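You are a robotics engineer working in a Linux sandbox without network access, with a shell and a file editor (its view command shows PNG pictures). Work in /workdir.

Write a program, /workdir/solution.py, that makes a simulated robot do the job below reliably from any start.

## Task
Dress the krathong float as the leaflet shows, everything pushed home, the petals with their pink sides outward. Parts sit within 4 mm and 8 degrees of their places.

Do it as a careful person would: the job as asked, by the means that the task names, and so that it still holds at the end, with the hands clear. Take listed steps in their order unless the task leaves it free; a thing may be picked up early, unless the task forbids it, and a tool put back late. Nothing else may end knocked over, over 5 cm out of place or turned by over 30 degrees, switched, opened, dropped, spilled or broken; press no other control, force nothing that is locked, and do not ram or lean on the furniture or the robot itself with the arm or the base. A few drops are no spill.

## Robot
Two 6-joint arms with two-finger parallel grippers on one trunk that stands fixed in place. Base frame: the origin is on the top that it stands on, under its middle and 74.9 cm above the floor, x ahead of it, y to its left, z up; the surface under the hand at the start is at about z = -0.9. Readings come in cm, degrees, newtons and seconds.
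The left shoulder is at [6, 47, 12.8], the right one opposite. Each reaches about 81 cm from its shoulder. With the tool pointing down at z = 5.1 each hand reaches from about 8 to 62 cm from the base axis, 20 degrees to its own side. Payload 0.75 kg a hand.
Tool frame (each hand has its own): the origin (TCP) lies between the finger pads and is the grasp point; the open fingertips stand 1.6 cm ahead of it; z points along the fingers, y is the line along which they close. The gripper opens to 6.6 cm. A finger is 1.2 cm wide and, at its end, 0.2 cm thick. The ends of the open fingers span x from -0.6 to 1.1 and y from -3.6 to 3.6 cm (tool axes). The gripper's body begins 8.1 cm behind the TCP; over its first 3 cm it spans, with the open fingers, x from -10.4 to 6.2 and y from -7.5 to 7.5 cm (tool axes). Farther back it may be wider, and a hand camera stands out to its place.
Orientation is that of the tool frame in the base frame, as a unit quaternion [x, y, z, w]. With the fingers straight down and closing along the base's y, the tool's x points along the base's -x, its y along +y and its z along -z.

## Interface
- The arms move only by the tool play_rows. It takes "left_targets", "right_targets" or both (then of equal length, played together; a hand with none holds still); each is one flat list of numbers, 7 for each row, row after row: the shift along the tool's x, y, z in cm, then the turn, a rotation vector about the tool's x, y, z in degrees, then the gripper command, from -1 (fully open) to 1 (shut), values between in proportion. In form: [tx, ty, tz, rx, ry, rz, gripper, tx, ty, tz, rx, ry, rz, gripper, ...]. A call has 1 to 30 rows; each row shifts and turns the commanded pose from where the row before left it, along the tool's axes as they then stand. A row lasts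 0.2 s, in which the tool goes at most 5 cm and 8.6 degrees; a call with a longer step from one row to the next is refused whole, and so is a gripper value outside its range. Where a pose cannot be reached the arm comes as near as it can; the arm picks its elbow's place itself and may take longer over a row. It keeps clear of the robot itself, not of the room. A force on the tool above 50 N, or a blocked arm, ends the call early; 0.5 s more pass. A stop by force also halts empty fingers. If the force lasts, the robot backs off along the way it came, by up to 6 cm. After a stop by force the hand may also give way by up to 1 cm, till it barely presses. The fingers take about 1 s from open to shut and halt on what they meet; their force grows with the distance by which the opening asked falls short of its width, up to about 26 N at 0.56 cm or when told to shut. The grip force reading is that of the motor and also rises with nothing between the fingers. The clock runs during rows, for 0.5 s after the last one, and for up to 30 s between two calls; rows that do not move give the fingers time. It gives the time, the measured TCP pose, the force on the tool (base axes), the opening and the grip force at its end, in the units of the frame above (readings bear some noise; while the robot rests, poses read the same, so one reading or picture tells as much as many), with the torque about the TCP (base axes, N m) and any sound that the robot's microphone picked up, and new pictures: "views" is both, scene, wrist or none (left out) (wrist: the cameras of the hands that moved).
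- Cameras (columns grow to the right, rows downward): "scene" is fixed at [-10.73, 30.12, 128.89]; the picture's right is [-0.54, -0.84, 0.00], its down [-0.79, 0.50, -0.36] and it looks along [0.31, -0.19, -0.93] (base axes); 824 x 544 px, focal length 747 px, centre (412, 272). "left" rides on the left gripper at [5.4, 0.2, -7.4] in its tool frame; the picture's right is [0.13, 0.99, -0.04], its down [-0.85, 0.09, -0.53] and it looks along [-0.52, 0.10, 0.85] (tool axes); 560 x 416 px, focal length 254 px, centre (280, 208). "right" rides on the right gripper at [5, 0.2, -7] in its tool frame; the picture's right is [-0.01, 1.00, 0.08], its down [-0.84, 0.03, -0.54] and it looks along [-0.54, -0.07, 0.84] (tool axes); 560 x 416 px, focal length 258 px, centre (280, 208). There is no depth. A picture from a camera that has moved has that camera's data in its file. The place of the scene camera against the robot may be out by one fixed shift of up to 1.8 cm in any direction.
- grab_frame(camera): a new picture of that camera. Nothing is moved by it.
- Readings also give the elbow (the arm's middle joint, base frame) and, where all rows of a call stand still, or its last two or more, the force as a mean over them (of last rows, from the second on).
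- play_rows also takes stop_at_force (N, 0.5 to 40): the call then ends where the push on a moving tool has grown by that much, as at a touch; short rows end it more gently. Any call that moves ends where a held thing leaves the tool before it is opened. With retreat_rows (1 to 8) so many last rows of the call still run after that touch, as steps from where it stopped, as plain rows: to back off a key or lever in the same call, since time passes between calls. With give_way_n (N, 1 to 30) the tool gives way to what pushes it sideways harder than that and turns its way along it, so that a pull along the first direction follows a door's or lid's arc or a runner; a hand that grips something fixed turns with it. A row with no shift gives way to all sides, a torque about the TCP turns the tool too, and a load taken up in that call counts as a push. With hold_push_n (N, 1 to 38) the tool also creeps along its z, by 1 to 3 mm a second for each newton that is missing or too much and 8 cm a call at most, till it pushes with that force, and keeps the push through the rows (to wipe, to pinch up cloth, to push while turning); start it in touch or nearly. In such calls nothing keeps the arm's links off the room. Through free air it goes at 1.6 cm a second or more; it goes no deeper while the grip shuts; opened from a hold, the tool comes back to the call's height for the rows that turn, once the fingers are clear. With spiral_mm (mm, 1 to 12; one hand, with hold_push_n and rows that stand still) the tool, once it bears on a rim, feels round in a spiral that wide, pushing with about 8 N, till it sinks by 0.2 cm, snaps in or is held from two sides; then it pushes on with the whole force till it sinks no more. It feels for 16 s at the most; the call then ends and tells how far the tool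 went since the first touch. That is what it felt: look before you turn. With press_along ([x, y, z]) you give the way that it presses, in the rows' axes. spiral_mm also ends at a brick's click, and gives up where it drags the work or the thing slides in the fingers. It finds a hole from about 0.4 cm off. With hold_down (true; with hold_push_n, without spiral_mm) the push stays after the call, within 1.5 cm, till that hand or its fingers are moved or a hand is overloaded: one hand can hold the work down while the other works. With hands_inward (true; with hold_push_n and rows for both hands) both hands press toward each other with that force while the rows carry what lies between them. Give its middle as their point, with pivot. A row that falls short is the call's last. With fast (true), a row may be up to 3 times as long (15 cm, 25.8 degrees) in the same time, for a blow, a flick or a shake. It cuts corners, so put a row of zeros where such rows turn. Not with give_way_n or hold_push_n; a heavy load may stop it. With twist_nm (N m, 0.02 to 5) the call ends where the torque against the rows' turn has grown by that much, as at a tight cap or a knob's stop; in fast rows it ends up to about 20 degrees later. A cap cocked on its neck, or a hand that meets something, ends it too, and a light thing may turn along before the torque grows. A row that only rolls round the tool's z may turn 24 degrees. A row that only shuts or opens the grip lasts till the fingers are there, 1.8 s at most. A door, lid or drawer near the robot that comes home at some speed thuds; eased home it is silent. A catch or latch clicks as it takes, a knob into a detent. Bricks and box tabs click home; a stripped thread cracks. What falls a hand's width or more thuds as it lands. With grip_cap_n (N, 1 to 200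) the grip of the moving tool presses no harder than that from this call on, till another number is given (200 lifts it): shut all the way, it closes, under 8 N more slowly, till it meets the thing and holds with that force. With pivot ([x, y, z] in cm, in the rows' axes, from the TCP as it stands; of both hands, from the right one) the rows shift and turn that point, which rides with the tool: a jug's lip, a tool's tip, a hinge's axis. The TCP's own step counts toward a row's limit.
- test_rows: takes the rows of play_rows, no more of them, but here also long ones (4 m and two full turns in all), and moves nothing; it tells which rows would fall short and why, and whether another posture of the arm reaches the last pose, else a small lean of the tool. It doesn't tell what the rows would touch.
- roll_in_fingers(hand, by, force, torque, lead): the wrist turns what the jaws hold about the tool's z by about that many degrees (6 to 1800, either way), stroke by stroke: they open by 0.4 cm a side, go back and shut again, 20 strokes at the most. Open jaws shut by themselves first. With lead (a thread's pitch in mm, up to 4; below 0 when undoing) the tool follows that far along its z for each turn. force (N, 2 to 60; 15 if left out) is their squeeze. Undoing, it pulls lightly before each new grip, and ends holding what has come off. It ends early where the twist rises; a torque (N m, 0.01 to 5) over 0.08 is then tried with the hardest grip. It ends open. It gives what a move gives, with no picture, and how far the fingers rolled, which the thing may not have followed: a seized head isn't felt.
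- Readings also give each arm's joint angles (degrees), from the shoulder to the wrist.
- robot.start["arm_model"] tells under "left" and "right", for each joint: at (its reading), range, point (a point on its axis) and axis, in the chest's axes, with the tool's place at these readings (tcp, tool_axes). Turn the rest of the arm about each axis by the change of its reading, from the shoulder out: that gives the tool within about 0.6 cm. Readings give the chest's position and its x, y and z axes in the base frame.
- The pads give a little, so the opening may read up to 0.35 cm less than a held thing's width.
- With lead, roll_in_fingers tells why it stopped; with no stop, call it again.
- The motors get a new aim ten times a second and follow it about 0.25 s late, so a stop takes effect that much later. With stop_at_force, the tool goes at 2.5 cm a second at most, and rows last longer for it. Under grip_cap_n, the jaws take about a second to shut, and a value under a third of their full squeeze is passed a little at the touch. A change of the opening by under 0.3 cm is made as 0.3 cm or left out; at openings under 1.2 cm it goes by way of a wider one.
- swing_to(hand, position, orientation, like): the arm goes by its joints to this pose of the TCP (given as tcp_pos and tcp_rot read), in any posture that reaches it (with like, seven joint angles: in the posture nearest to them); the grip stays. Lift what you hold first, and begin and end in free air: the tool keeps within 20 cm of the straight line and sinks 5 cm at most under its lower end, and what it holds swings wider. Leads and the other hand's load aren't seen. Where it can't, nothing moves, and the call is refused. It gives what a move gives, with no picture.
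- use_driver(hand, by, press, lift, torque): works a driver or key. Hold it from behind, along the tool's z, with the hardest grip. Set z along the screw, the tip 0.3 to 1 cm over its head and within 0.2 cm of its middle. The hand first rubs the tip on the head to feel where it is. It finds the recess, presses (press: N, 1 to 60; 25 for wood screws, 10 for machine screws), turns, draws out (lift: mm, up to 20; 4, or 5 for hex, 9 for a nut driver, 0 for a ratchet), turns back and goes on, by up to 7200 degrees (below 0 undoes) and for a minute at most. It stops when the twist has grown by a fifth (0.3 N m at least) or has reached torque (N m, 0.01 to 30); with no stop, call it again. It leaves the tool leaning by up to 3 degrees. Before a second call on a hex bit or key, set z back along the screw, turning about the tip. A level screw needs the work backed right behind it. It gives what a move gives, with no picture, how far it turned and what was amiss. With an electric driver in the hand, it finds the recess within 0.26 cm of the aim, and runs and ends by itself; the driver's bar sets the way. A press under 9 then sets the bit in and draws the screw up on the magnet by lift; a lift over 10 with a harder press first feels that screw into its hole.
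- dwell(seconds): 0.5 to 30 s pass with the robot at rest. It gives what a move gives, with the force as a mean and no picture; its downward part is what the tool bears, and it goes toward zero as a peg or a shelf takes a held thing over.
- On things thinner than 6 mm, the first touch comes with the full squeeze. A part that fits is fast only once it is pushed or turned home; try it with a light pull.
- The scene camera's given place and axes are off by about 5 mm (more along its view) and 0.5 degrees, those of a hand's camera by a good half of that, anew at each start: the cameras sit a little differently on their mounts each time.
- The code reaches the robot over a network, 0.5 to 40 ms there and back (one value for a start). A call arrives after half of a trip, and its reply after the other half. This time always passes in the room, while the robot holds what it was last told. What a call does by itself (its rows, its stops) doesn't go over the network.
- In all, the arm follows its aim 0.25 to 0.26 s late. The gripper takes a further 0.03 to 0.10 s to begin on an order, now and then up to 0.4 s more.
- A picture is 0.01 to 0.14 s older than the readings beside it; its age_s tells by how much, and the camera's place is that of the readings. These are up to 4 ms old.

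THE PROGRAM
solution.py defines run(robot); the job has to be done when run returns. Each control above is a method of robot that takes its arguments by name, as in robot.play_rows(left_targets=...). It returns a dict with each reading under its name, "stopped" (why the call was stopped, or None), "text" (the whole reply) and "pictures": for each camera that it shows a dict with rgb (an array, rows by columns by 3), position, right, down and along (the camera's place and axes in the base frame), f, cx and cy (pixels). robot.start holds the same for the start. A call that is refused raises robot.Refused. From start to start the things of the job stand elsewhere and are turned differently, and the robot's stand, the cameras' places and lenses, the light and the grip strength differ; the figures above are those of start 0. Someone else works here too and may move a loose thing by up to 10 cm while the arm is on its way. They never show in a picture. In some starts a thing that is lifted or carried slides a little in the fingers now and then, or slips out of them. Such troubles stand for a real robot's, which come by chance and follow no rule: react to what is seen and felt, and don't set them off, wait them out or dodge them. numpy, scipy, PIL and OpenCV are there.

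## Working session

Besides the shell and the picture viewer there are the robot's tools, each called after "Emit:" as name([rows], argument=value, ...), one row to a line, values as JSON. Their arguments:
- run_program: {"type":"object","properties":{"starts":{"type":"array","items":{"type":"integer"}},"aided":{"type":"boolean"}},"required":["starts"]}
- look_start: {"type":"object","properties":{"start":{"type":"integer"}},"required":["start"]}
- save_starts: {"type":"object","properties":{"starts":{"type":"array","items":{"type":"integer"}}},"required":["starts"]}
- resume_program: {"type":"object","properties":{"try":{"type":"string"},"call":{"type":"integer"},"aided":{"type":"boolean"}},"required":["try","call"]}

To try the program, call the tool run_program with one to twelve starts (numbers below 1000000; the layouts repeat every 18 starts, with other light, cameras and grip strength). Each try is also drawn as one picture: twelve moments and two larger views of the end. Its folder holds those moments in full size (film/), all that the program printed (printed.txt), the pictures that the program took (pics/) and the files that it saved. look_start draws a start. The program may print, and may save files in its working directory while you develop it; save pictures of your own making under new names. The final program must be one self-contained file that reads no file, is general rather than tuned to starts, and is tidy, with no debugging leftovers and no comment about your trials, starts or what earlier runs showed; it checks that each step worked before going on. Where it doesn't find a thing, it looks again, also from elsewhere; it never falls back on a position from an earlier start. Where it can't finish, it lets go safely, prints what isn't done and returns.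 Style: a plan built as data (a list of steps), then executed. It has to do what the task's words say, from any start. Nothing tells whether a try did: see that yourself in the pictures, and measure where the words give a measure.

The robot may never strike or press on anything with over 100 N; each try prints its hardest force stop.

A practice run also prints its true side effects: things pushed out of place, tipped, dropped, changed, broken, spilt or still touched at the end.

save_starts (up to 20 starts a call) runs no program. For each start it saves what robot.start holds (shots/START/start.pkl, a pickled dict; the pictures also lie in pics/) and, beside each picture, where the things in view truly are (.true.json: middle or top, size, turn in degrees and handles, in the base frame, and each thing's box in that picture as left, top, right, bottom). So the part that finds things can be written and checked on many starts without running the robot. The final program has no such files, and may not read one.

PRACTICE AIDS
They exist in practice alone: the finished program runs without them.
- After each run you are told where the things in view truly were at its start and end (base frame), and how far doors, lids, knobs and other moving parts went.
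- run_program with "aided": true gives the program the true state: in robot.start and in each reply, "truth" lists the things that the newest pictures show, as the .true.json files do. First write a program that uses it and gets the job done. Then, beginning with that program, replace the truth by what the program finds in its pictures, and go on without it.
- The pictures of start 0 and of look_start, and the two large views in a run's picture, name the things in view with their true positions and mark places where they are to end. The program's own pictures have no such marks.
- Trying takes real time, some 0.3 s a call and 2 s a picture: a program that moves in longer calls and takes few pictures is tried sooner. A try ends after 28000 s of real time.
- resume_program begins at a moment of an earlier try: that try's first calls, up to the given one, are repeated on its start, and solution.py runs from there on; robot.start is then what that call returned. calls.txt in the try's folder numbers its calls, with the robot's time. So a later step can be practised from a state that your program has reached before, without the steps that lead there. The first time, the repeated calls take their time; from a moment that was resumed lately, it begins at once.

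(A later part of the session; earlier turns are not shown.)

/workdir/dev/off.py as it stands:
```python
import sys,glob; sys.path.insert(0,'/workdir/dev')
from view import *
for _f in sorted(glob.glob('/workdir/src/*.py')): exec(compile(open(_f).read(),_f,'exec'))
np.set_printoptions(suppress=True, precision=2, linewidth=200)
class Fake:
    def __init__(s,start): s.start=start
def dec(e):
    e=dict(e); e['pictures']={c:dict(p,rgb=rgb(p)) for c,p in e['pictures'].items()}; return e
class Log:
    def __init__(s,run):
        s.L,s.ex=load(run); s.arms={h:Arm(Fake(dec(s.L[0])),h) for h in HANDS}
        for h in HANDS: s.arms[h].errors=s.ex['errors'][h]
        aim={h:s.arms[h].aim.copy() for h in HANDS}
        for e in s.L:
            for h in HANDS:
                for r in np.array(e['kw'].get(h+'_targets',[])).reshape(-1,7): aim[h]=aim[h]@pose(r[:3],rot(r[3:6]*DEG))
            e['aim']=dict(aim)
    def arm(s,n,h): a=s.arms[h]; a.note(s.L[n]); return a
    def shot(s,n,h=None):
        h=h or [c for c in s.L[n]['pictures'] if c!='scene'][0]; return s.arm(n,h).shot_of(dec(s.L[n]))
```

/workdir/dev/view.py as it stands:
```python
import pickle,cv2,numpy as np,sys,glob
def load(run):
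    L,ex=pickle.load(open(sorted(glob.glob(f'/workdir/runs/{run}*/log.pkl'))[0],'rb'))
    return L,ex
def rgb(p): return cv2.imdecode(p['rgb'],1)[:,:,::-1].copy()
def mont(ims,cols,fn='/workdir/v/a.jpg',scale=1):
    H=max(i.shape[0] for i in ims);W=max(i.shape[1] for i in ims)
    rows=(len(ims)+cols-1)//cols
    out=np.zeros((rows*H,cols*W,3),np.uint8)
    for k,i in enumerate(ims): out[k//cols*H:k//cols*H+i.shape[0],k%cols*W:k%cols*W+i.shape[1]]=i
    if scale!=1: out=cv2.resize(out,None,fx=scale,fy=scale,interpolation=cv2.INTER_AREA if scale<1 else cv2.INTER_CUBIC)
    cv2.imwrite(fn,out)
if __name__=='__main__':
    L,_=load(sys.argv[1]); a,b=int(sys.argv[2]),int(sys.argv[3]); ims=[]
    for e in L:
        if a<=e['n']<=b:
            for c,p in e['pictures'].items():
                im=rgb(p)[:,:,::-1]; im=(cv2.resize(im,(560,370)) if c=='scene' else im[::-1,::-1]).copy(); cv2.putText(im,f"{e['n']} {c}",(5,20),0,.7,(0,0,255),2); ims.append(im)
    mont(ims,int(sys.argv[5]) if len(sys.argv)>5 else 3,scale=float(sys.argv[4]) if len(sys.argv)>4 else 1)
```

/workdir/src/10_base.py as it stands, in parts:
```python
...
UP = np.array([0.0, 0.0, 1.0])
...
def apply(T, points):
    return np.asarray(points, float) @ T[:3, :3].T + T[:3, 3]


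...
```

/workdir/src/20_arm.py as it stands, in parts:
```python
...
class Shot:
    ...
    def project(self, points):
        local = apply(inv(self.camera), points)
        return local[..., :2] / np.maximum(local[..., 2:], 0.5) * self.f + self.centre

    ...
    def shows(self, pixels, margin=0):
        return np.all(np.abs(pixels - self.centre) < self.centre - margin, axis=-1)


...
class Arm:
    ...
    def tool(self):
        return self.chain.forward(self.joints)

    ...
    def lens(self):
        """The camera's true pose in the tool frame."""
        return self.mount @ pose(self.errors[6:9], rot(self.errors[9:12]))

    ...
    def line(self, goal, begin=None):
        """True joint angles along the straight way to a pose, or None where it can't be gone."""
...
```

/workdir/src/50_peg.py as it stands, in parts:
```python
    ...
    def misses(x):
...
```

```bash
cd /workdir; for d in runs/011*; do echo "## $d"; grep -v "press \[\|draw \[\|^left \[\|^right \[\|^cal\|  hold" $d/printed.txt | tr -s ' ' | cut -c1-190; done
```

```text
## runs/011_start0
===== petal 5
before sink [ 0.01 0.05 -0.96]
sink 11 [ 0.02 -0.07 0.09]
up 66 t 113.1 43 tool [21.04 22.21 17.67] w 0.79 {'centre': [21.0, 22.1, 17.9], 'yaw': -80.0, 'tilt': 1, 'foot_top_z': [12.8, 23.1]}
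TRIAL (0, 0) sink calls 3 [-0.02 -0.05 0.35] -> [ 0. 0.04 -0.6 ] IN
TRIAL (0.08, 0.0) sink calls 4 [0.1 0.03 0.35] -> [ 0.06 -0. -0.32] MISS
TRIAL (-0.08, 0.0) sink calls 5 [-0.09 0.04 0.26] -> [-0.04 0.01 -0.73] IN
TRIAL (0.0, 0.08) sink calls 4 [-0.03 0.07 0.29] -> [-0.01 0.1 -0.76] IN
TRIAL (0.0, -0.08) sink calls 4 [-0.04 -0.06 0.24] -> [ 0.01 -0.13 -0.77] IN
TRIAL (-0.16, 0.0) sink calls 7 [-0.15 0.06 0.05] -> [-0.18 -0.06 -0.12] MISS
TRIAL (0.0, 0.16) sink calls 3 [0.06 0.16 0.39] -> [-0. 0.07 -0.29] MISS
TRIAL (0.0, -0.16) sink calls 5 [-0.03 -0.17 0.3 ] -> [ 0.1 -0.24 -0.27] MISS
TRIAL (0, 0) sink calls 6 [0.02 0.06 0.27] -> [ 0.01 -0.07 -0.33] MISS
left 2.2256237536497743
pressed 244 t 268.1 378 tool [28.05 1.47 7.73] w 0.79 {'centre': [28.0, 1.2, 8.1], 'yaw': -87.0, 'tilt': 13, 'foot_top_z': [2.9, 13.2]}
loose 247 t 271.4 384 tool [27.99 1.58 7.06] w 2.99 {'centre': [28.4, 2.3, 7.5], 'yaw': -85.0, 'tilt': 31, 'foot_top_z': [2.7, 12.4]}
left 2.4816714808531577
hard 256 t 279.1 401 tool [27.94 1.5 6.98] w 0.79 {'centre': [27.9, 2.5, 7.5], 'yaw': -85.0, 'tilt': 29, 'foot_top_z': [2.6, 12.4]}
released 260 t 285.0 410 tool [27.76 2.48 10.99] w 2.99 {'centre': [31.2, 4.9, 3.9], 'yaw': -29.0, 'tilt': 90, 'foot_top_z': [2.6, 5.2]}
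[27.47 0.81 3.02]
 
## runs/011_start1
===== incense 14
before sink [ 0.23 -0.02 -1.05]
sink 5 [-0.01 0.03 0.1 ]
up 60 t 110.2 34 tool [ 45.4 -17.58 24.31] w 0.34 {'centre': [45.6, -17.7, 21.2], 'yaw': -93.0, 'tilt': 2, 'foot_top_z': [13.3, 29.1]}
TRIAL (0, 0) sink calls 5 [ 0. -0. 0.33] -> [-0.05 -0.11 -0.68] IN
TRIAL (0.08, 0.0) sink calls 3 [0.11 0.05 0.3 ] -> [-0. -0.02 -0.54] IN
TRIAL (-0.08, 0.0) sink calls 5 [-0.04 0.03 0.3 ] -> [ 0.05 -0.04 0.02] MISS
TRIAL (0.0, 0.08) sink calls 8 [-0.02 0.03 0.21] -> [0.08 0.1 0.13] MISS
TRIAL (0.0, -0.08) sink calls 4 [ 0. -0.06 0.36] -> [ 0.05 -0.08 -0.56] IN
TRIAL (0.16, 0.0) sink calls 6 [0.22 0.01 0.33] -> [ 0.28 -0.07 0.11] MISS
TRIAL (0.0, -0.16) sink calls 5 [ 0.04 -0.15 0.23] -> [ 0.27 -0.2 0.16] MISS
TRIAL (0, 0) sink calls 4 [0.03 0.04 0.42] -> [-0.01 0.01 -0.59] IN
left 0.7613604680028274
pressed 217 t 250.9 280 tool [39.36 0.28 12.27] w 0.34 {'centre': [39.3, 0.3, 9.4], 'yaw': -77.0, 'tilt': 1, 'foot_top_z': [1.5, 17.3]}
loose 220 t 254.3 284 tool [39.17 0.05 11.49] w 2.54 {'centre': [39.3, 0.3, 9.4], 'yaw': -77.0, 'tilt': 1, 'foot_top_z': [1.5, 17.3]}
left 0.5365619706738265
hard 229 t 262.5 300 tool [39.15 0.18 11.05] w 0.34 {'centre': [39.3, 0.5, 9.4], 'yaw': -77.0, 'tilt': 2, 'foot_top_z': [1.5, 17.3]}
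released 233 t 268.4 307 tool [38.7 -0.27 16.68] w 2.54 {'centre': [39.4, 0.5, 9.4], 'yaw': -77.0, 'tilt': 3, 'foot_top_z': [1.5, 17.3]}
[39.42 0.48 3.49]
 
## runs/011_start2
===== candle 0
before sink [-0.02 0.09 -0.87]
sink 3 [-0.04 -0.03 -0.08]
up 58 t 107.1 34 tool [ 36.05 -27.13 20.47] w 0.99 {'centre': [35.9, -26.9, 17.9], 'yaw': -89.0, 'tilt': 1, 'foot_top_z': [12.8, 22.9]}
TRIAL (0, 0) sink calls 5 [-0.02 -0.03 0.29] -> [ 0.05 -0.04 -0.54] IN
TRIAL (0.08, 0.0) sink calls 3 [0.1 0.02 0.41] -> [ 0.13 0.02 -0.52] IN
TRIAL (-0.08, 0.0) sink calls 9 [-0.06 0.03 0.28] -> [-0.05 0. -0.41] IN
TRIAL (0.0, 0.08) sink calls 5 [0. 0.11 0.27] -> [-0.02 0.08 -0.63] IN
TRIAL (0.0, -0.08) sink calls 3 [-0.01 -0.09 0.37] -> [ 0.17 -0.06 0.37] MISS
TRIAL (0.16, 0.0) sink calls 6 [ 0.17 -0.01 0.27] -> [ 0.21 -0.04 -0.03] MISS
TRIAL (-0.16, 0.0) sink calls 4 [-0.2 0.01 0.33] -> [-0.12 0.01 -0.67] IN
TRIAL (0.0, 0.16) sink calls 10 [-0.01 0.2 0.17] -> [ 0.02 0.05 -0.61] IN
TRIAL (-0.24, 0.0) sink calls 3 [-0.23 0.02 0.36] -> [-0.12 0.02 0.11] MISS
TRIAL (0.0, 0.24) sink calls 4 [0. 0.23 0.37] -> [ 0.04 0.21 -0.68] IN
TRIAL (0.0, 0.32) sink calls 4 [-0.04 0.28 0.36] -> [ 0.02 0.35 -0.37] IN
TRIAL (0, 0) sink calls 6 [-0.02 0.03 0.09] -> [-0.19 0.03 -0.58] IN
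left 0.31304598123947436
pressed 282 t 298.3 363 tool [34.72 -2.34 8.84] w 1.03 {'centre': [34.4, -2.2, 6.3], 'yaw': -63.0, 'tilt': 1, 'foot_top_z': [1.3, 11.4]}
loose 285 t 301.7 367 tool [34.58 -2.46 8.03] w 3.0 {'centre': [34.3, -2.3, 6.3], 'yaw': -63.0, 'tilt': 1, 'foot_top_z': [1.3, 11.4]}
left -0.33476771572778574
hard 294 t 309.8 381 tool [34.59 -2.51 7.09] w 1.03 {'centre': [34.3, -2.3, 6.3], 'yaw': -63.0, 'tilt': 0, 'foot_top_z': [1.3, 11.4]}
released 298 t 315.1 390 tool [33.47 -3.85 7.12] w 3.04 {'centre': [34.2, -2.8, 6.3], 'yaw': -64.0, 'tilt': 0, 'foot_top_z': [1.3, 11.4]}
[34.46 -2.66 3.26]
 
## runs/011_start3
===== marigold 11
before sink [ 0.09 0.02 -0.93]
sink 12 [-0.05 -0.07 -0.11]
up 69 t 118.8 84 tool [ 27.82 -23.71 16.3 ] w 2.16 {'centre': [27.9, -23.7, 15.1], 'yaw': 122.0, 'tilt': 7, 'foot_top_z': [12.3, 17.9]}
TRIAL (0, 0) sink calls 4 [-0.01 0.03 0.27] -> [ 0.19 -0.03 0.04] MISS
TRIAL (0.08, 0.0) sink calls 4 [ 0.1 -0.01 0.27] -> [ 0.05 0.01 -0.54] IN
TRIAL (-0.08, 0.0) sink calls 3 [-0.1 0.02 0.38] -> [-0.09 -0.04 -0.64] IN
TRIAL (0.0, 0.08) sink calls 5 [-0.02 0.13 0.24] -> [-0.02 0.01 -0.67] IN
TRIAL (0.0, -0.08) sink calls 4 [ 0.02 -0.05 0.24] -> [-0.12 -0.09 -0.75] IN
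TRIAL (0.16, 0.0) sink calls 3 [ 0.13 -0.03 0.35] -> [ 0.32 -0.02 -0.28] MISS
TRIAL (-0.16, 0.0) sink calls 10 [-0.14 -0.02 0.14] -> [-0.04 -0.04 -0.54] IN
TRIAL (0.0, 0.16) sink calls 5 [-0.02 0.16 0.29] -> [ 0.09 0.14 -0.27] MISS
TRIAL (0.0, -0.16) sink calls 3 [ 0. -0.19 0.41] -> [ 0.18 -0.06 -0. ] MISS
TRIAL (-0.24, 0.0) sink calls 4 [-0.2 0.05 0.4 ] -> [-0.07 -0.04 -0.1 ] MISS
TRIAL (0, 0) sink calls 4 [-0.06 -0.01 0.4 ] -> [0.22 0.11 0.15] MISS
left 0.7620313569705508
pressed 266 t 293.5 414 tool [33.73 -1.4 4.84] w 2.1 {'centre': [33.7, -1.5, 3.7], 'yaw': 135.0, 'tilt': 2, 'foot_top_z': [1.1, 6.4]}
loose 269 t 296.9 421 tool [32.98 -0.86 4.99] w 4.9 {'centre': [34.0, -1.5, 3.6], 'yaw': 133.0, 'tilt': 5, 'foot_top_z': [0.8, 6.3]}
left 1.7735847713372488
hard 278 t 305.3 440 tool [33.83 -1.41 4.84] w 2.3 {'centre': [33.9, -1.6, 3.6], 'yaw': 133.0, 'tilt': 5, 'foot_top_z': [0.9, 6.3]}
released 282 t 310.9 452 tool [32.22 -2.52 6.27] w 4.98 {'centre': [33.2, -2.8, 3.9], 'yaw': 118.0, 'tilt': 7, 'foot_top_z': [1.1, 6.7]}
[33.45 -1.58 2.85]
 
## runs/011_start4
 
## runs/011_start5
===== petal 5
before sink [-0.21 -0.16 -0.98]
sink 2 [ 0.02 -0.03 -0.1 ]
up 57 t 107.1 39 tool [21.02 24.14 18.2 ] w 0.76 {'centre': [20.6, 24.1, 18.3], 'yaw': -93.0, 'tilt': 0, 'foot_top_z': [13.3, 23.3]}
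TRIAL (0, 0) sink calls 3 [0. 0. 0.32] -> [ 0.07 0.06 -0.79] IN
TRIAL (0.08, 0.0) sink calls 6 [0.07 0.01 0.03] -> [ 0.18 -0.1 -0.45] IN
TRIAL (-0.08, 0.0) sink calls 9 [-0.09 0.02 0.18] -> [-0.07 -0.09 0.09] MISS
TRIAL (0.0, 0.08) sink calls 10 [-0.05 0.14 0.04] -> [-0.03 -0.08 -0.01] MISS
TRIAL (0.0, -0.08) sink calls 5 [ 0.06 -0.07 0.33] -> [ 0.01 -0.06 -0.59] IN
TRIAL (0.16, 0.0) sink calls 2 [ 0.21 -0.02 0.38] -> [ 0.09 -0.01 -0.58] IN
TRIAL (0.0, -0.16) sink calls 8 [-0.03 -0.21 0.2 ] -> [ 0.14 -0.18 -0.03] MISS
TRIAL (0.24, 0.0) sink calls 5 [0.22 0.03 0.29] -> [ 0.34 -0.06 -0.01] MISS
TRIAL (0, 0) sink calls 8 [-0.04 0.01 0.34] -> [-0.03 -0.01 0.06] MISS
left 2.137442303003012
pressed 241 t 267.2 380 tool [27.45 -1.68 7.62] w 0.76 {'centre': [27.6, -1.7, 7.7], 'yaw': -90.0, 'tilt': 31, 'foot_top_z': [3.0, 12.4]}
loose 244 t 270.4 386 tool [27.47 -1.59 7.38] w 2.96 {'centre': [26.2, 2.2, 5.8], 'yaw': 128.0, 'tilt': 113, 'foot_top_z': [2.7, 8.9]}
left 0.5994857390833781
hard 258 t 282.1 404 tool [27.6 -1.42 5.03] w 0.0 {'centre': [26.4, 3.0, 1.9], 'yaw': 14.0, 'tilt': 118, 'foot_top_z': [-0.9, 4.6]}
released 262 t 288.4 413 tool [27.36 -0.83 11.36] w 3.0 {'centre': [26.4, 2.8, 1.7], 'yaw': 9.0, 'tilt': 114, 'foot_top_z': [-0.9, 4.3]}
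[26.34 -3.79 3.5 ]
 
## runs/011_start6
===== incense 14
before sink [-0.1 -0.09 -1.04]
sink 2 [ 0.03 0.03 -0.09]
up 57 t 109.6 30 tool [ 50.2 -22.96 24.84] w 0.36 {'centre': [50.3, -23.0, 21.4], 'yaw': -77.0, 'tilt': 1, 'foot_top_z': [13.0, 29.8]}
TRIAL (0, 0) sink calls 5 [-0.04 -0.01 0.14] -> [-0.02 0.03 -0.62] IN
TRIAL (0.08, 0.0) sink calls 4 [ 0.12 -0.04 0.09] -> [-0.02 -0.02 -0.63] IN
TRIAL (-0.08, 0.0) sink calls 12 [-0.06 0.01 0.27] -> [-0.07 -0.07 -0.63] IN
TRIAL (0.0, 0.08) sink calls 2 [0.01 0.08 0.34] -> [0.14 0.08 0.09] MISS
TRIAL (0.0, -0.08) sink calls 13 [ 0.01 -0.14 0.24] -> [ 0.08 -0.01 0.01] MISS
TRIAL (0.16, 0.0) sink calls 5 [ 0.19 -0.04 0.35] -> [ 0.2 -0.03 0.32] MISS
TRIAL (-0.16, 0.0) sink calls 5 [-0.21 0.01 0.26] -> [-0.3 -0.02 -0.52] IN
TRIAL (-0.24, 0.0) sink calls 12 [-0.23 0.02 0.31] -> [-0.13 0.01 0.22] MISS
TRIAL (0, 0) sink calls 5 [-0.06 0. 0.35] -> [ 0.02 -0.01 -0.52] IN
left 0.6444873562575264
pressed 240 t 273.4 311 tool [41.62 -2.67 13.54] w 0.38 {'centre': [41.6, -2.9, 10.0], 'yaw': -50.0, 'tilt': 2, 'foot_top_z': [1.5, 18.4]}
loose 243 t 276.7 315 tool [41.54 -2.8 12.91] w 2.48 {'centre': [41.6, -2.9, 10.0], 'yaw': -50.0, 'tilt': 2, 'foot_top_z': [1.5, 18.4]}
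left 0.8532952799972691
hard 252 t 285.1 330 tool [41.55 -2.79 12.67] w 0.38 {'centre': [41.7, -2.9, 9.9], 'yaw': -51.0, 'tilt': 2, 'foot_top_z': [1.5, 18.4]}
released 256 t 290.7 336 tool [41.03 -3.53 15.43] w 2.48 {'centre': [41.7, -2.8, 9.9], 'yaw': -51.0, 'tilt': 3, 'foot_top_z': [1.5, 18.4]}
[41.21 -2.95 3.6 ]
 
```

```bash
cd /workdir
for s in 5 6; do grep "press\|draw\|TRIAL\|hold" runs/011_start$s/printed.txt | tr -s ' ' | sed 's/0\.\([0-9]\)/.\1/g' | cut -c1-150 | head -52; done
```

```text
 draw [-.01 -.02 1.84] [ 3.9 -3.4 -4.3]
 draw [ .05 -.08 1.51] [ 1.3 -3.9 -6.9]
 draw [ .16 -.14 1.06] [ 0. -3.3 -8.7]
 draw [ .12 -.12 .57] [-.8 -1.9 -7.8]
 draw [ .02 -.08 -.08] [-.5 -1.4 -7.2]
 hold 82 [ .18 .38 -.23] [ 4.7 -3.66 -.15] [ .42 1.24 -2.93 -1.01 -.83 -.92] [ .03 -.01 0. ]
 press [ .01 -.05 -.7 ] .08 [ .9 -2.7 4.2] .76
 press [-.02 -.01 -.48] .06 [ 1.7 -1.8 4. ] .76
 press [ .02 -.08 -.25] .03 [ 1.7 -2.2 3.7] .76
 press [-.05 -.06 -.11] .09 [-.2 1.5 5.9] .76
 press [-.08 -.05 .29] .0 [1.1 1.3 4.1] .76
TRIAL (0, 0) sink calls 3 [0. 0. .32] -> [ .07 .06 -.79] IN
 draw [-.09 -.01 .82] [ 5.1 -8.7 -3.4]
 draw [-.09 -.05 .27] [ 5.4 -6.9 -3.7]
 draw [ .09 -.27 .03] [ .4 -.8 -5.7]
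 draw [ .03 -.16 -.3 ] [-.4 .5 -5.8]
 hold 96 [-.04 -.05 .01] [ 1.53 -2.29 -.14] [-.12 1.76 -4.12 -2.01 -1.58 -1.4 ] [ .05 -.04 0. ]
 press [-.01 -.1 -.22] .0 [-1.1 2.2 1.9] .76
 press [ .01 -.02 -.11] .09 [ .4 -.3 3.9] .76
 press [-.01 -.01 -.11] .28 [-.6 2.1 4.8] .76
 press [-.09 .11 -.05] .43 [.6 1.4 6.4] .76
TRIAL (.08, .0) sink calls 6 [.07 .01 .03] -> [ .18 -.1 -.45] IN
 draw [ .06 -.2 1.18] [ 3.6 -7.7 -4.6]
 draw [ .04 -.2 .65] [-.2 .1 -6.8]
 draw [-.11 -.03 .11] [-.3 .8 -5.4]
 draw [-.05 .1 -.44] [-1.5 .8 -5.8]
 hold 112 [-.09 .01 .07] [ 3.23 1.48 -.02] [-.86 1.89 -2.48 -1.38 -1.79 -1.87] [ .05 -.01 0. ]
 press [ .04 .06 -.62] .14 [-2.6 4.6 1.6] .76
 press [-0. .09 -.59] .31 [ .7 -1.1 3.7] .76
TRIAL (-.08, .0) sink calls 9 [-.09 .02 .18] -> [-.07 -.09 .09] MISS
 draw [ .03 -.07 .86] [ 1. -2.7 -4.7]
 draw [ .1 -.24 .42] [-1.7 -.6 -6.2]
 draw [ .03 -.14 -.15] [-.9 -.2 -6. ]
 hold 128 [-.01 -.02 -.02] [1.76 .15 0. ] [-1.22 1.9 -2.04 -1.94 -1.73 -1.12] [ .02 -.01 0. ]
 press [ .01 .08 -.58] .23 [-.6 1.8 3.2] .76
 press [ .05 .15 -.49] .35 [ .6 -.7 3. ] .76
TRIAL (.0, .08) sink calls 10 [-.05 .14 .04] -> [-.03 -.08 -.01] MISS
 draw [-.11 -.11 .94] [ .8 -.5 -6. ]
 draw [ .11 -.09 .47] [-.7 .6 -5.9]
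 draw [.03 .03 .04] [-.5 .3 -6.2]
 draw [ .05 .02 -.47] [ .5 .7 -5.1]
 hold 146 [ .02 -.03 0. ] [ 1.7 -3.48 -.83] [ .33 1.69 -5.25 -1.94 -1.68 -1.97] [ .04 -.03 0. ]
 press [ .03 -.07 -.67] .03 [ 1.1 -3. 3.7] .76
 press [ .03 -.01 -.41] .0 [ 2. -2. 4.] .76
 press [-.01 -.04 -.23] .02 [ 2.1 -2.2 3.1] .76
 press [-.02 -.02 -.01] .0 [ 1.4 -1.4 3.7] .76
 press [-.02 -.02 .09] .11 [ 1.6 -1.1 4.7] .76
TRIAL (.0, -.08) sink calls 5 [ .06 -.07 .33] -> [ .01 -.06 -.59] IN
 draw [ .04 -.11 .97] [ 4.9 -8.1 -3.6]
 draw [ .13 -.23 .5 ] [ .8 -1.7 -5. ]
 draw [ .06 -.13 .09] [-.7 .5 -5.1]
 draw [-.02 -.06 -.43] [-1.2 2.1 -5.1]
 draw [-0. -.02 1.73] [ 8.6 5.5 -1.7]
 draw [.21 .13 1.48] [ 2.8 2.6 -5.1]
 draw [.3 .2 1.02] [ 0. .4 -5.3]
 draw [.01 .03 .38] [-1.9 -5.7 -2.9]
 draw [ .03 .05 -.24] [ 1.8 1. -4.5]
 hold 82 [-.34 .01 -.2 ] [.04 .65 0. ] [-.07 -.78 -.09 .05 .57 -.52] [ .05 -.07 -0. ]
 press [-.1 .02 -.61] .16 [4.3 6.7 2.5] .38
 press [-.09 .05 -.41] .17 [5. 6.9 3.6] .38
 press [-.03 .02 -.05] .01 [4.1 3.8 4.4] .38
 press [ .03 -0. .12] .04 [3.5 3.8 4.7] .38
TRIAL (0, 0) sink calls 5 [-.04 -.01 .14] -> [-.02 .03 -.62] IN
 draw [.06 .03 .97] [ 1.1 2.4 -3.2]
 draw [.04 .06 .49] [-.4 -.5 -6.2]
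 draw [ .04 -.01 -.2 ] [-1. -1.5 -6.1]
 hold 96 [ .06 -.02 .36] [-.08 -.04 0. ] [ .11 .54 .02 .12 -.62 .13] [ .07 -.07 0. ]
 press [-.01 -.01 -.45] .06 [-.3 -.1 4.3] .38
 press [.05 .09 .13] .0 [-5.5 -7.1 -1.7] .38
TRIAL (.08, .0) sink calls 4 [ .12 -.04 .09] -> [-.02 -.02 -.63] IN
 draw [.07 .15 .99] [ 4.4 6.2 -2. ]
 draw [.14 .24 .72] [-.7 -1.7 -5.9]
 draw [-.05 -.01 .01] [ -8.2 -11.5 -3.5]
 draw [ .15 .16 -.29] [ .4 .5 -4.7]
 hold 108 [ .21 .05 -.1 ] [ .17 -.49 -.01] [-.09 .03 .13 -.16 .09 .27] [ .05 -.07 -0. ]
 press [-.05 -.1 -.72] .15 [5.4 5.8 3.5] .38
 press [-.03 -.06 -.58] .21 [5.3 6.6 1.3] .38
 press [ .03 .01 -.25] .08 [7.5 9. 2.6] .38
 press [-.01 0. -.02] .05 [3.8 4.8 4. ] .38
 press [-.06 .03 .13] .1 [1. 1.1 4.4] .38
TRIAL (-.08, .0) sink calls 12 [-.06 .01 .27] -> [-.07 -.07 -.63] IN
 draw [.09 .06 1.13] [ .7 1.9 -3.8]
 draw [.12 .15 .69] [-.7 -1.1 -6.6]
 draw [-.03 -.05 .04] [-3.2 -4.3 -4.9]
 draw [ .05 .03 -.34] [-1.2 -1.2 -5.7]
 hold 131 [.15 .05 .07] [ .06 -1.26 .01] [-.02 .63 .16 .45 -.36 -.35] [ .04 -.05 0. ]
 press [ .01 .03 -.73] .09 [-4.1 -5. -.3] .38
 press [-.09 -.08 -.72] .28 [3.6 2.4 4.7] .38
 press [-.09 -.11 -.59] .35 [7.6 6.6 4.6] .38
TRIAL (.0, .08) sink calls 2 [.01 .08 .34] -> [.14 .08 .09] MISS
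 draw [-.05 -.04 .77] [ 2.4 2. -3.1]
 draw [-.01 -.01 .16] [ 2.6 2.7 -3.4]
 draw [ .04 .04 -.22] [ .2 -.1 -6.7]
 hold 141 [-.04 -.11 .14] [-.46 -.68 .03] [ .25 1.33 -.14 .79 -.72 -.49] [ .05 -.07 0. ]
 press [-.05 -.11 -.68] .14 [3.1 3.9 5.1] .38
 press [-.02 -.1 -.54] .2 [ 7.3 1.3 3.6] .38
 press [ 0. -.1 -.51] .37 [ 7.3 1.7 2.2] .38
TRIAL (.0, -.08) sink calls 13 [ .01 -.14 .24] -> [ .08 -.01 .01] MISS
 draw [-.07 -0. .51] [ 9.8 12.9 1.8]
 draw [.09 .2 .42] [-1. -1.6 -5.8]
 draw [-.03 0. -.23] [-7.3 -9.5 -3.8]
 hold 162 [-.04 .03 -.1 ] [ .2 1.19 -.01] [ .01 .58 .06 -.16 -.17 .57] [ .05 -.04 -0. ]
 press [-.03 .01 -.82] .17 [-.5 -1.3 3.1] .38
 press [-.05 -.01 -.82] .37 [-.3 -1. 5.2] .38
```

```bash
cd /workdir && cat > dev/a16.py <<'E'
exec(open('/workdir/dev/off.py').read())
import sys
g=Log(sys.argv[1]); ims=[];own=[]
for name,h,n in g.ex['marks']:
    sh=g.shot(n); p=sh.project(g.arm(n,h).tool[:3,3]-UP*float(sys.argv[2])).astype(int)
    im=cv2.getRectSubPix(sh.rgb,(100,170),tuple(map(float,p)))[::-1,::-1,::-1]; ims.append(cv2.resize(im,None,fx=3.2,fy=3.2,interpolation=cv2.INTER_CUBIC))
n=g.ex['marks'][0][2]
a=np.hstack(ims); b=np.hstack([g.shot(n-1).rgb[::-1,::-1,::-1],g.shot(n).rgb[::-1,::-1,::-1]]); b=cv2.resize(b,(a.shape[1],a.shape[1]*416//1120),interpolation=cv2.INTER_CUBIC)
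cv2.imwrite('v/a.jpg',np.vstack([a,b]))
E
python3 dev/a16.py 011_start5 0
```

```text
(no output)
```

View /workdir/v/a.jpg

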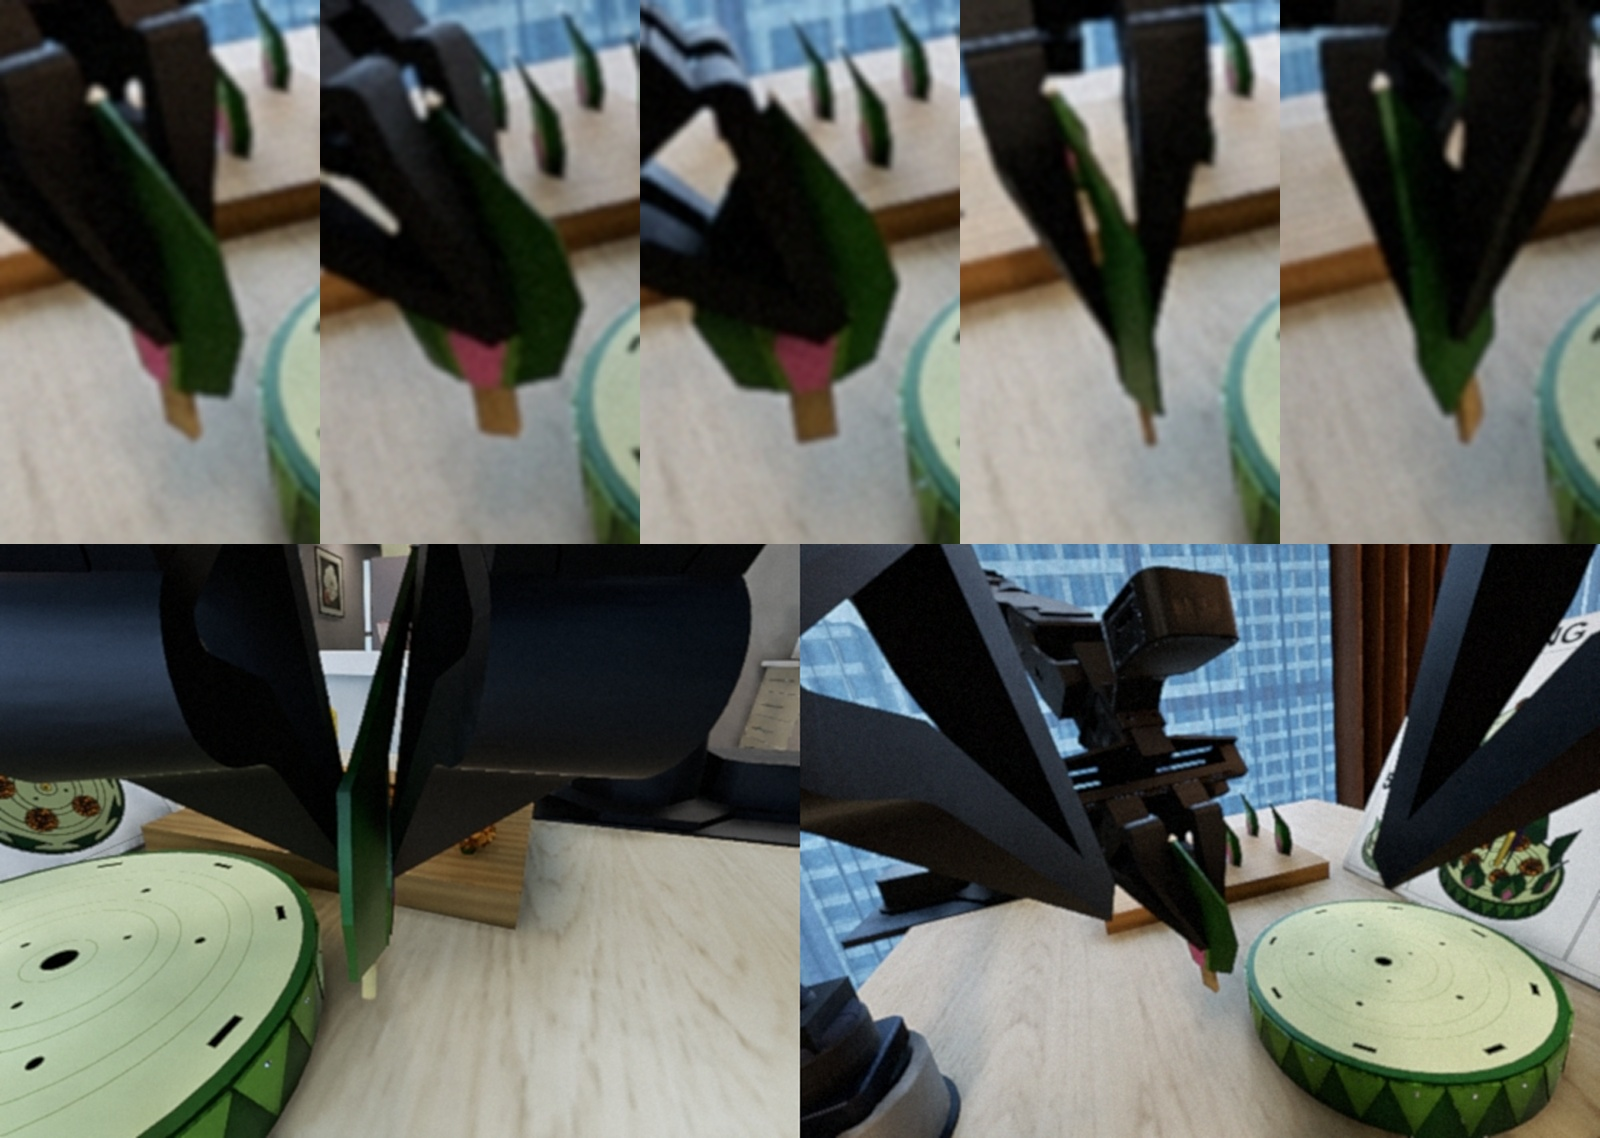

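```bash
cd /workdir && python3 dev/a16.py 011_start3 0 && cp v/a.jpg v/b.jpg && cat > dev/a17.py <<'E'
exec(open('/workdir/dev/off.py').read())
g=Log('011_start4'); ims=[]
print(g.ex['marks'])
for name,w,n in g.ex['marks'][:11:2]+g.ex['marks'][12::2]+[g.ex['marks'][5]]:
    sh=g.shot(n,'left'); T=g.arm(n,'right').tool; p=sh.project(apply(T,(0,0,-8))).astype(int)
    im=cv2.getRectSubPix(sh.rgb,(200,260),tuple(map(float,p)))[::-1,::-1,::-1]; im=(255*(im/255)**.6).astype(np.uint8); ims.append(im)
mont(ims,6,scale=1.4)
E
python3 dev/a17.py
```

```text
[('grip', 6.6, 46), ('grip', 6.6, 48), ('grip', 6.6, 50), ('grip', 6.6, 52), ('grip', 6.6, 54), ('grip', 6.6, 56), ('grip', 6.6, 58), ('grip', 6.6, 60), ('grip', 6.6, 62), ('grip', 6.6, 64), ('grip', 6.6, 66), ('grip', 1.0, 70), ('grip', 1.0, 72), ('grip', 1.0, 74), ('grip', 1.0, 76), ('grip', 1.0, 78), ('grip', 1.0, 80), ('grip', 1.0, 82), ('grip', 1.0, 84), ('grip', 1.0, 86), ('grip', 1.0, 88), ('grip', 1.0, 90)]
```

View /workdir/v/b.jpg

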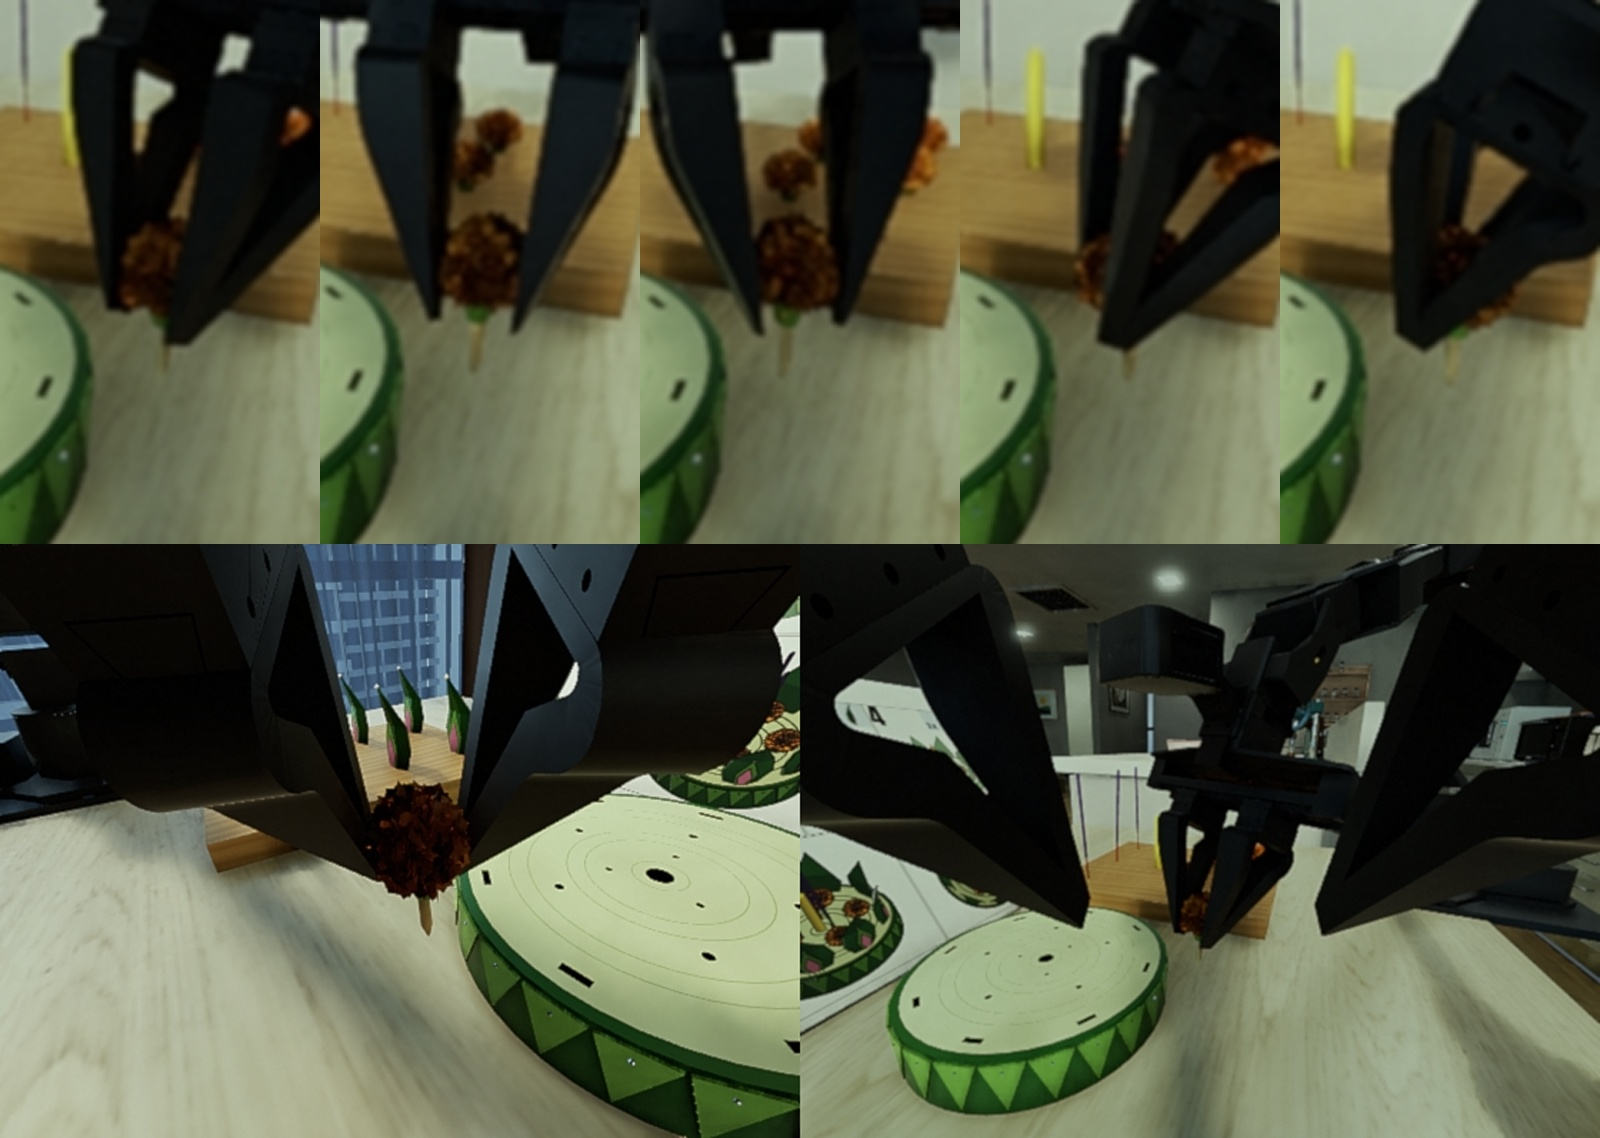

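View /workdir/v/a.jpg

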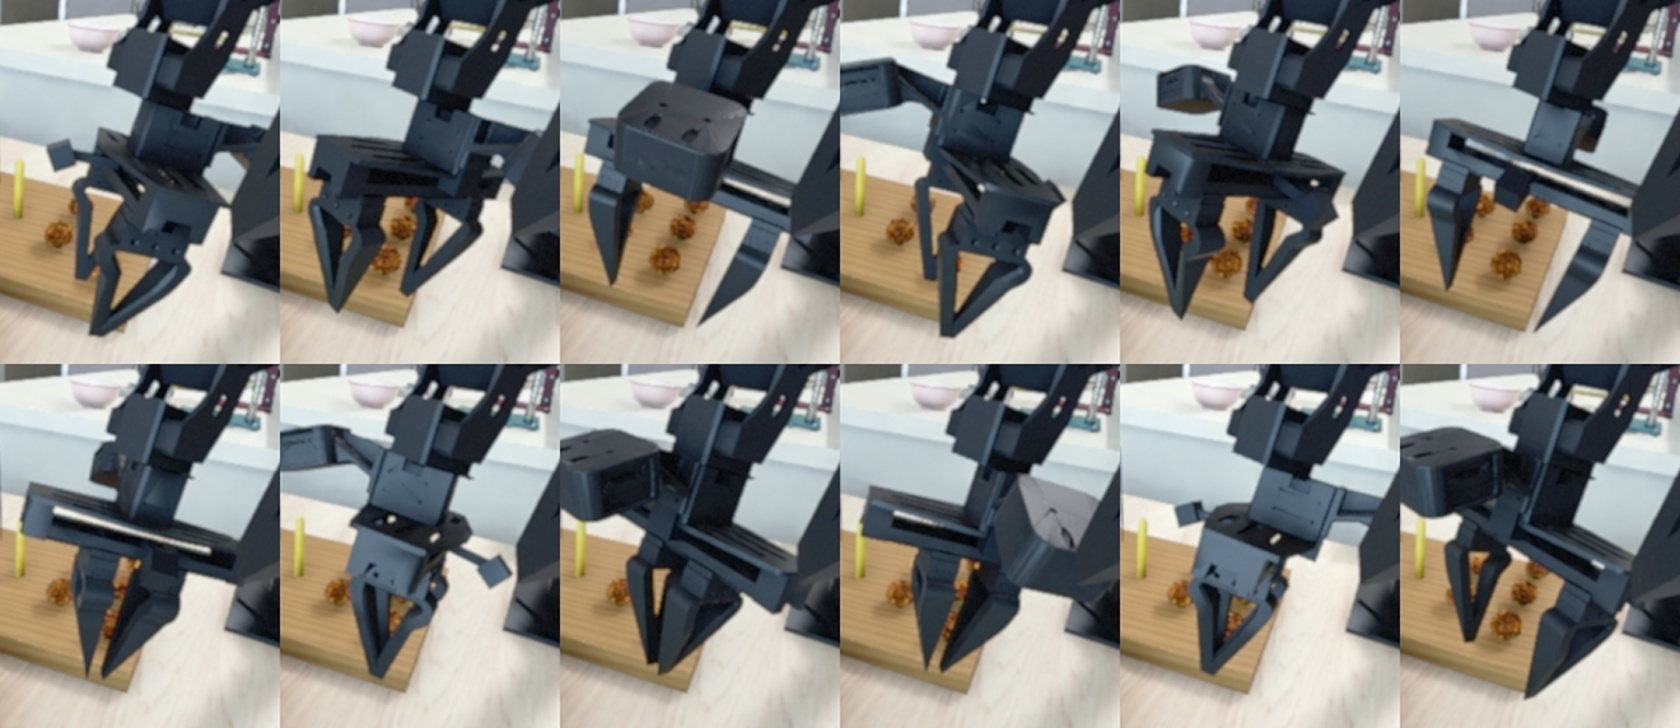

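```bash
cd /workdir && cat > dev/a18.py <<'E'
exec(open('/workdir/dev/off.py').read())
g=Log('011_start4'); out=[]
xs,ys,zs=np.arange(-13,9,.15),np.arange(-9,9,.15),np.arange(-22,3,.15)
P=np.stack(np.meshgrid(xs,ys,zs,indexing='ij'),-1).reshape(-1,3).astype('f')
for W in (6.6,1.0):
    votes=np.zeros(len(P),np.uint8)
    for name,w,n in g.ex['marks']:
        if w!=W: continue
        sh=g.shot(n,'left'); T=g.arm(n,'right').tool; p=np.round(sh.project(apply(T,P))).astype(int); ok=sh.shows(p,1)
        c=sh.rgb.astype(int); m=(c[...,0]>150)|(c[...,0]>c[...,2]+20)
        votes[ok]+=m[p[ok,1],p[ok,0]]
    V=(votes<1).reshape(len(xs),len(ys),len(zs))
    for A,u in ((V.sum(1),xs),(V.sum(0),ys)):
        im=cv2.cvtColor(cv2.resize((255-np.clip(A.T*6+(A.T>0)*60,0,255)).astype(np.uint8),None,fx=3,fy=3,interpolation=0),cv2.COLOR_GRAY2BGR)
        for k in range(-22,10,2):
            x=int((k-u[0])*20); y=int((k-zs[0])*20); cv2.line(im,(x,0),(x,999),(255,150,0)); cv2.line(im,(0,y),(999,y),(255,150,0)); cv2.putText(im,str(k),(x,495),0,.4,(0,0,255)); cv2.putText(im,str(k),(0,y),0,.4,(0,0,255))
        out.append(im)
cv2.imwrite('v/a.jpg',np.hstack(out)); print(g.arms['right'].lens[:3,3])
E
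python3 dev/a18.py
```

```text
[ 4.7   0.6  -7.26]
```

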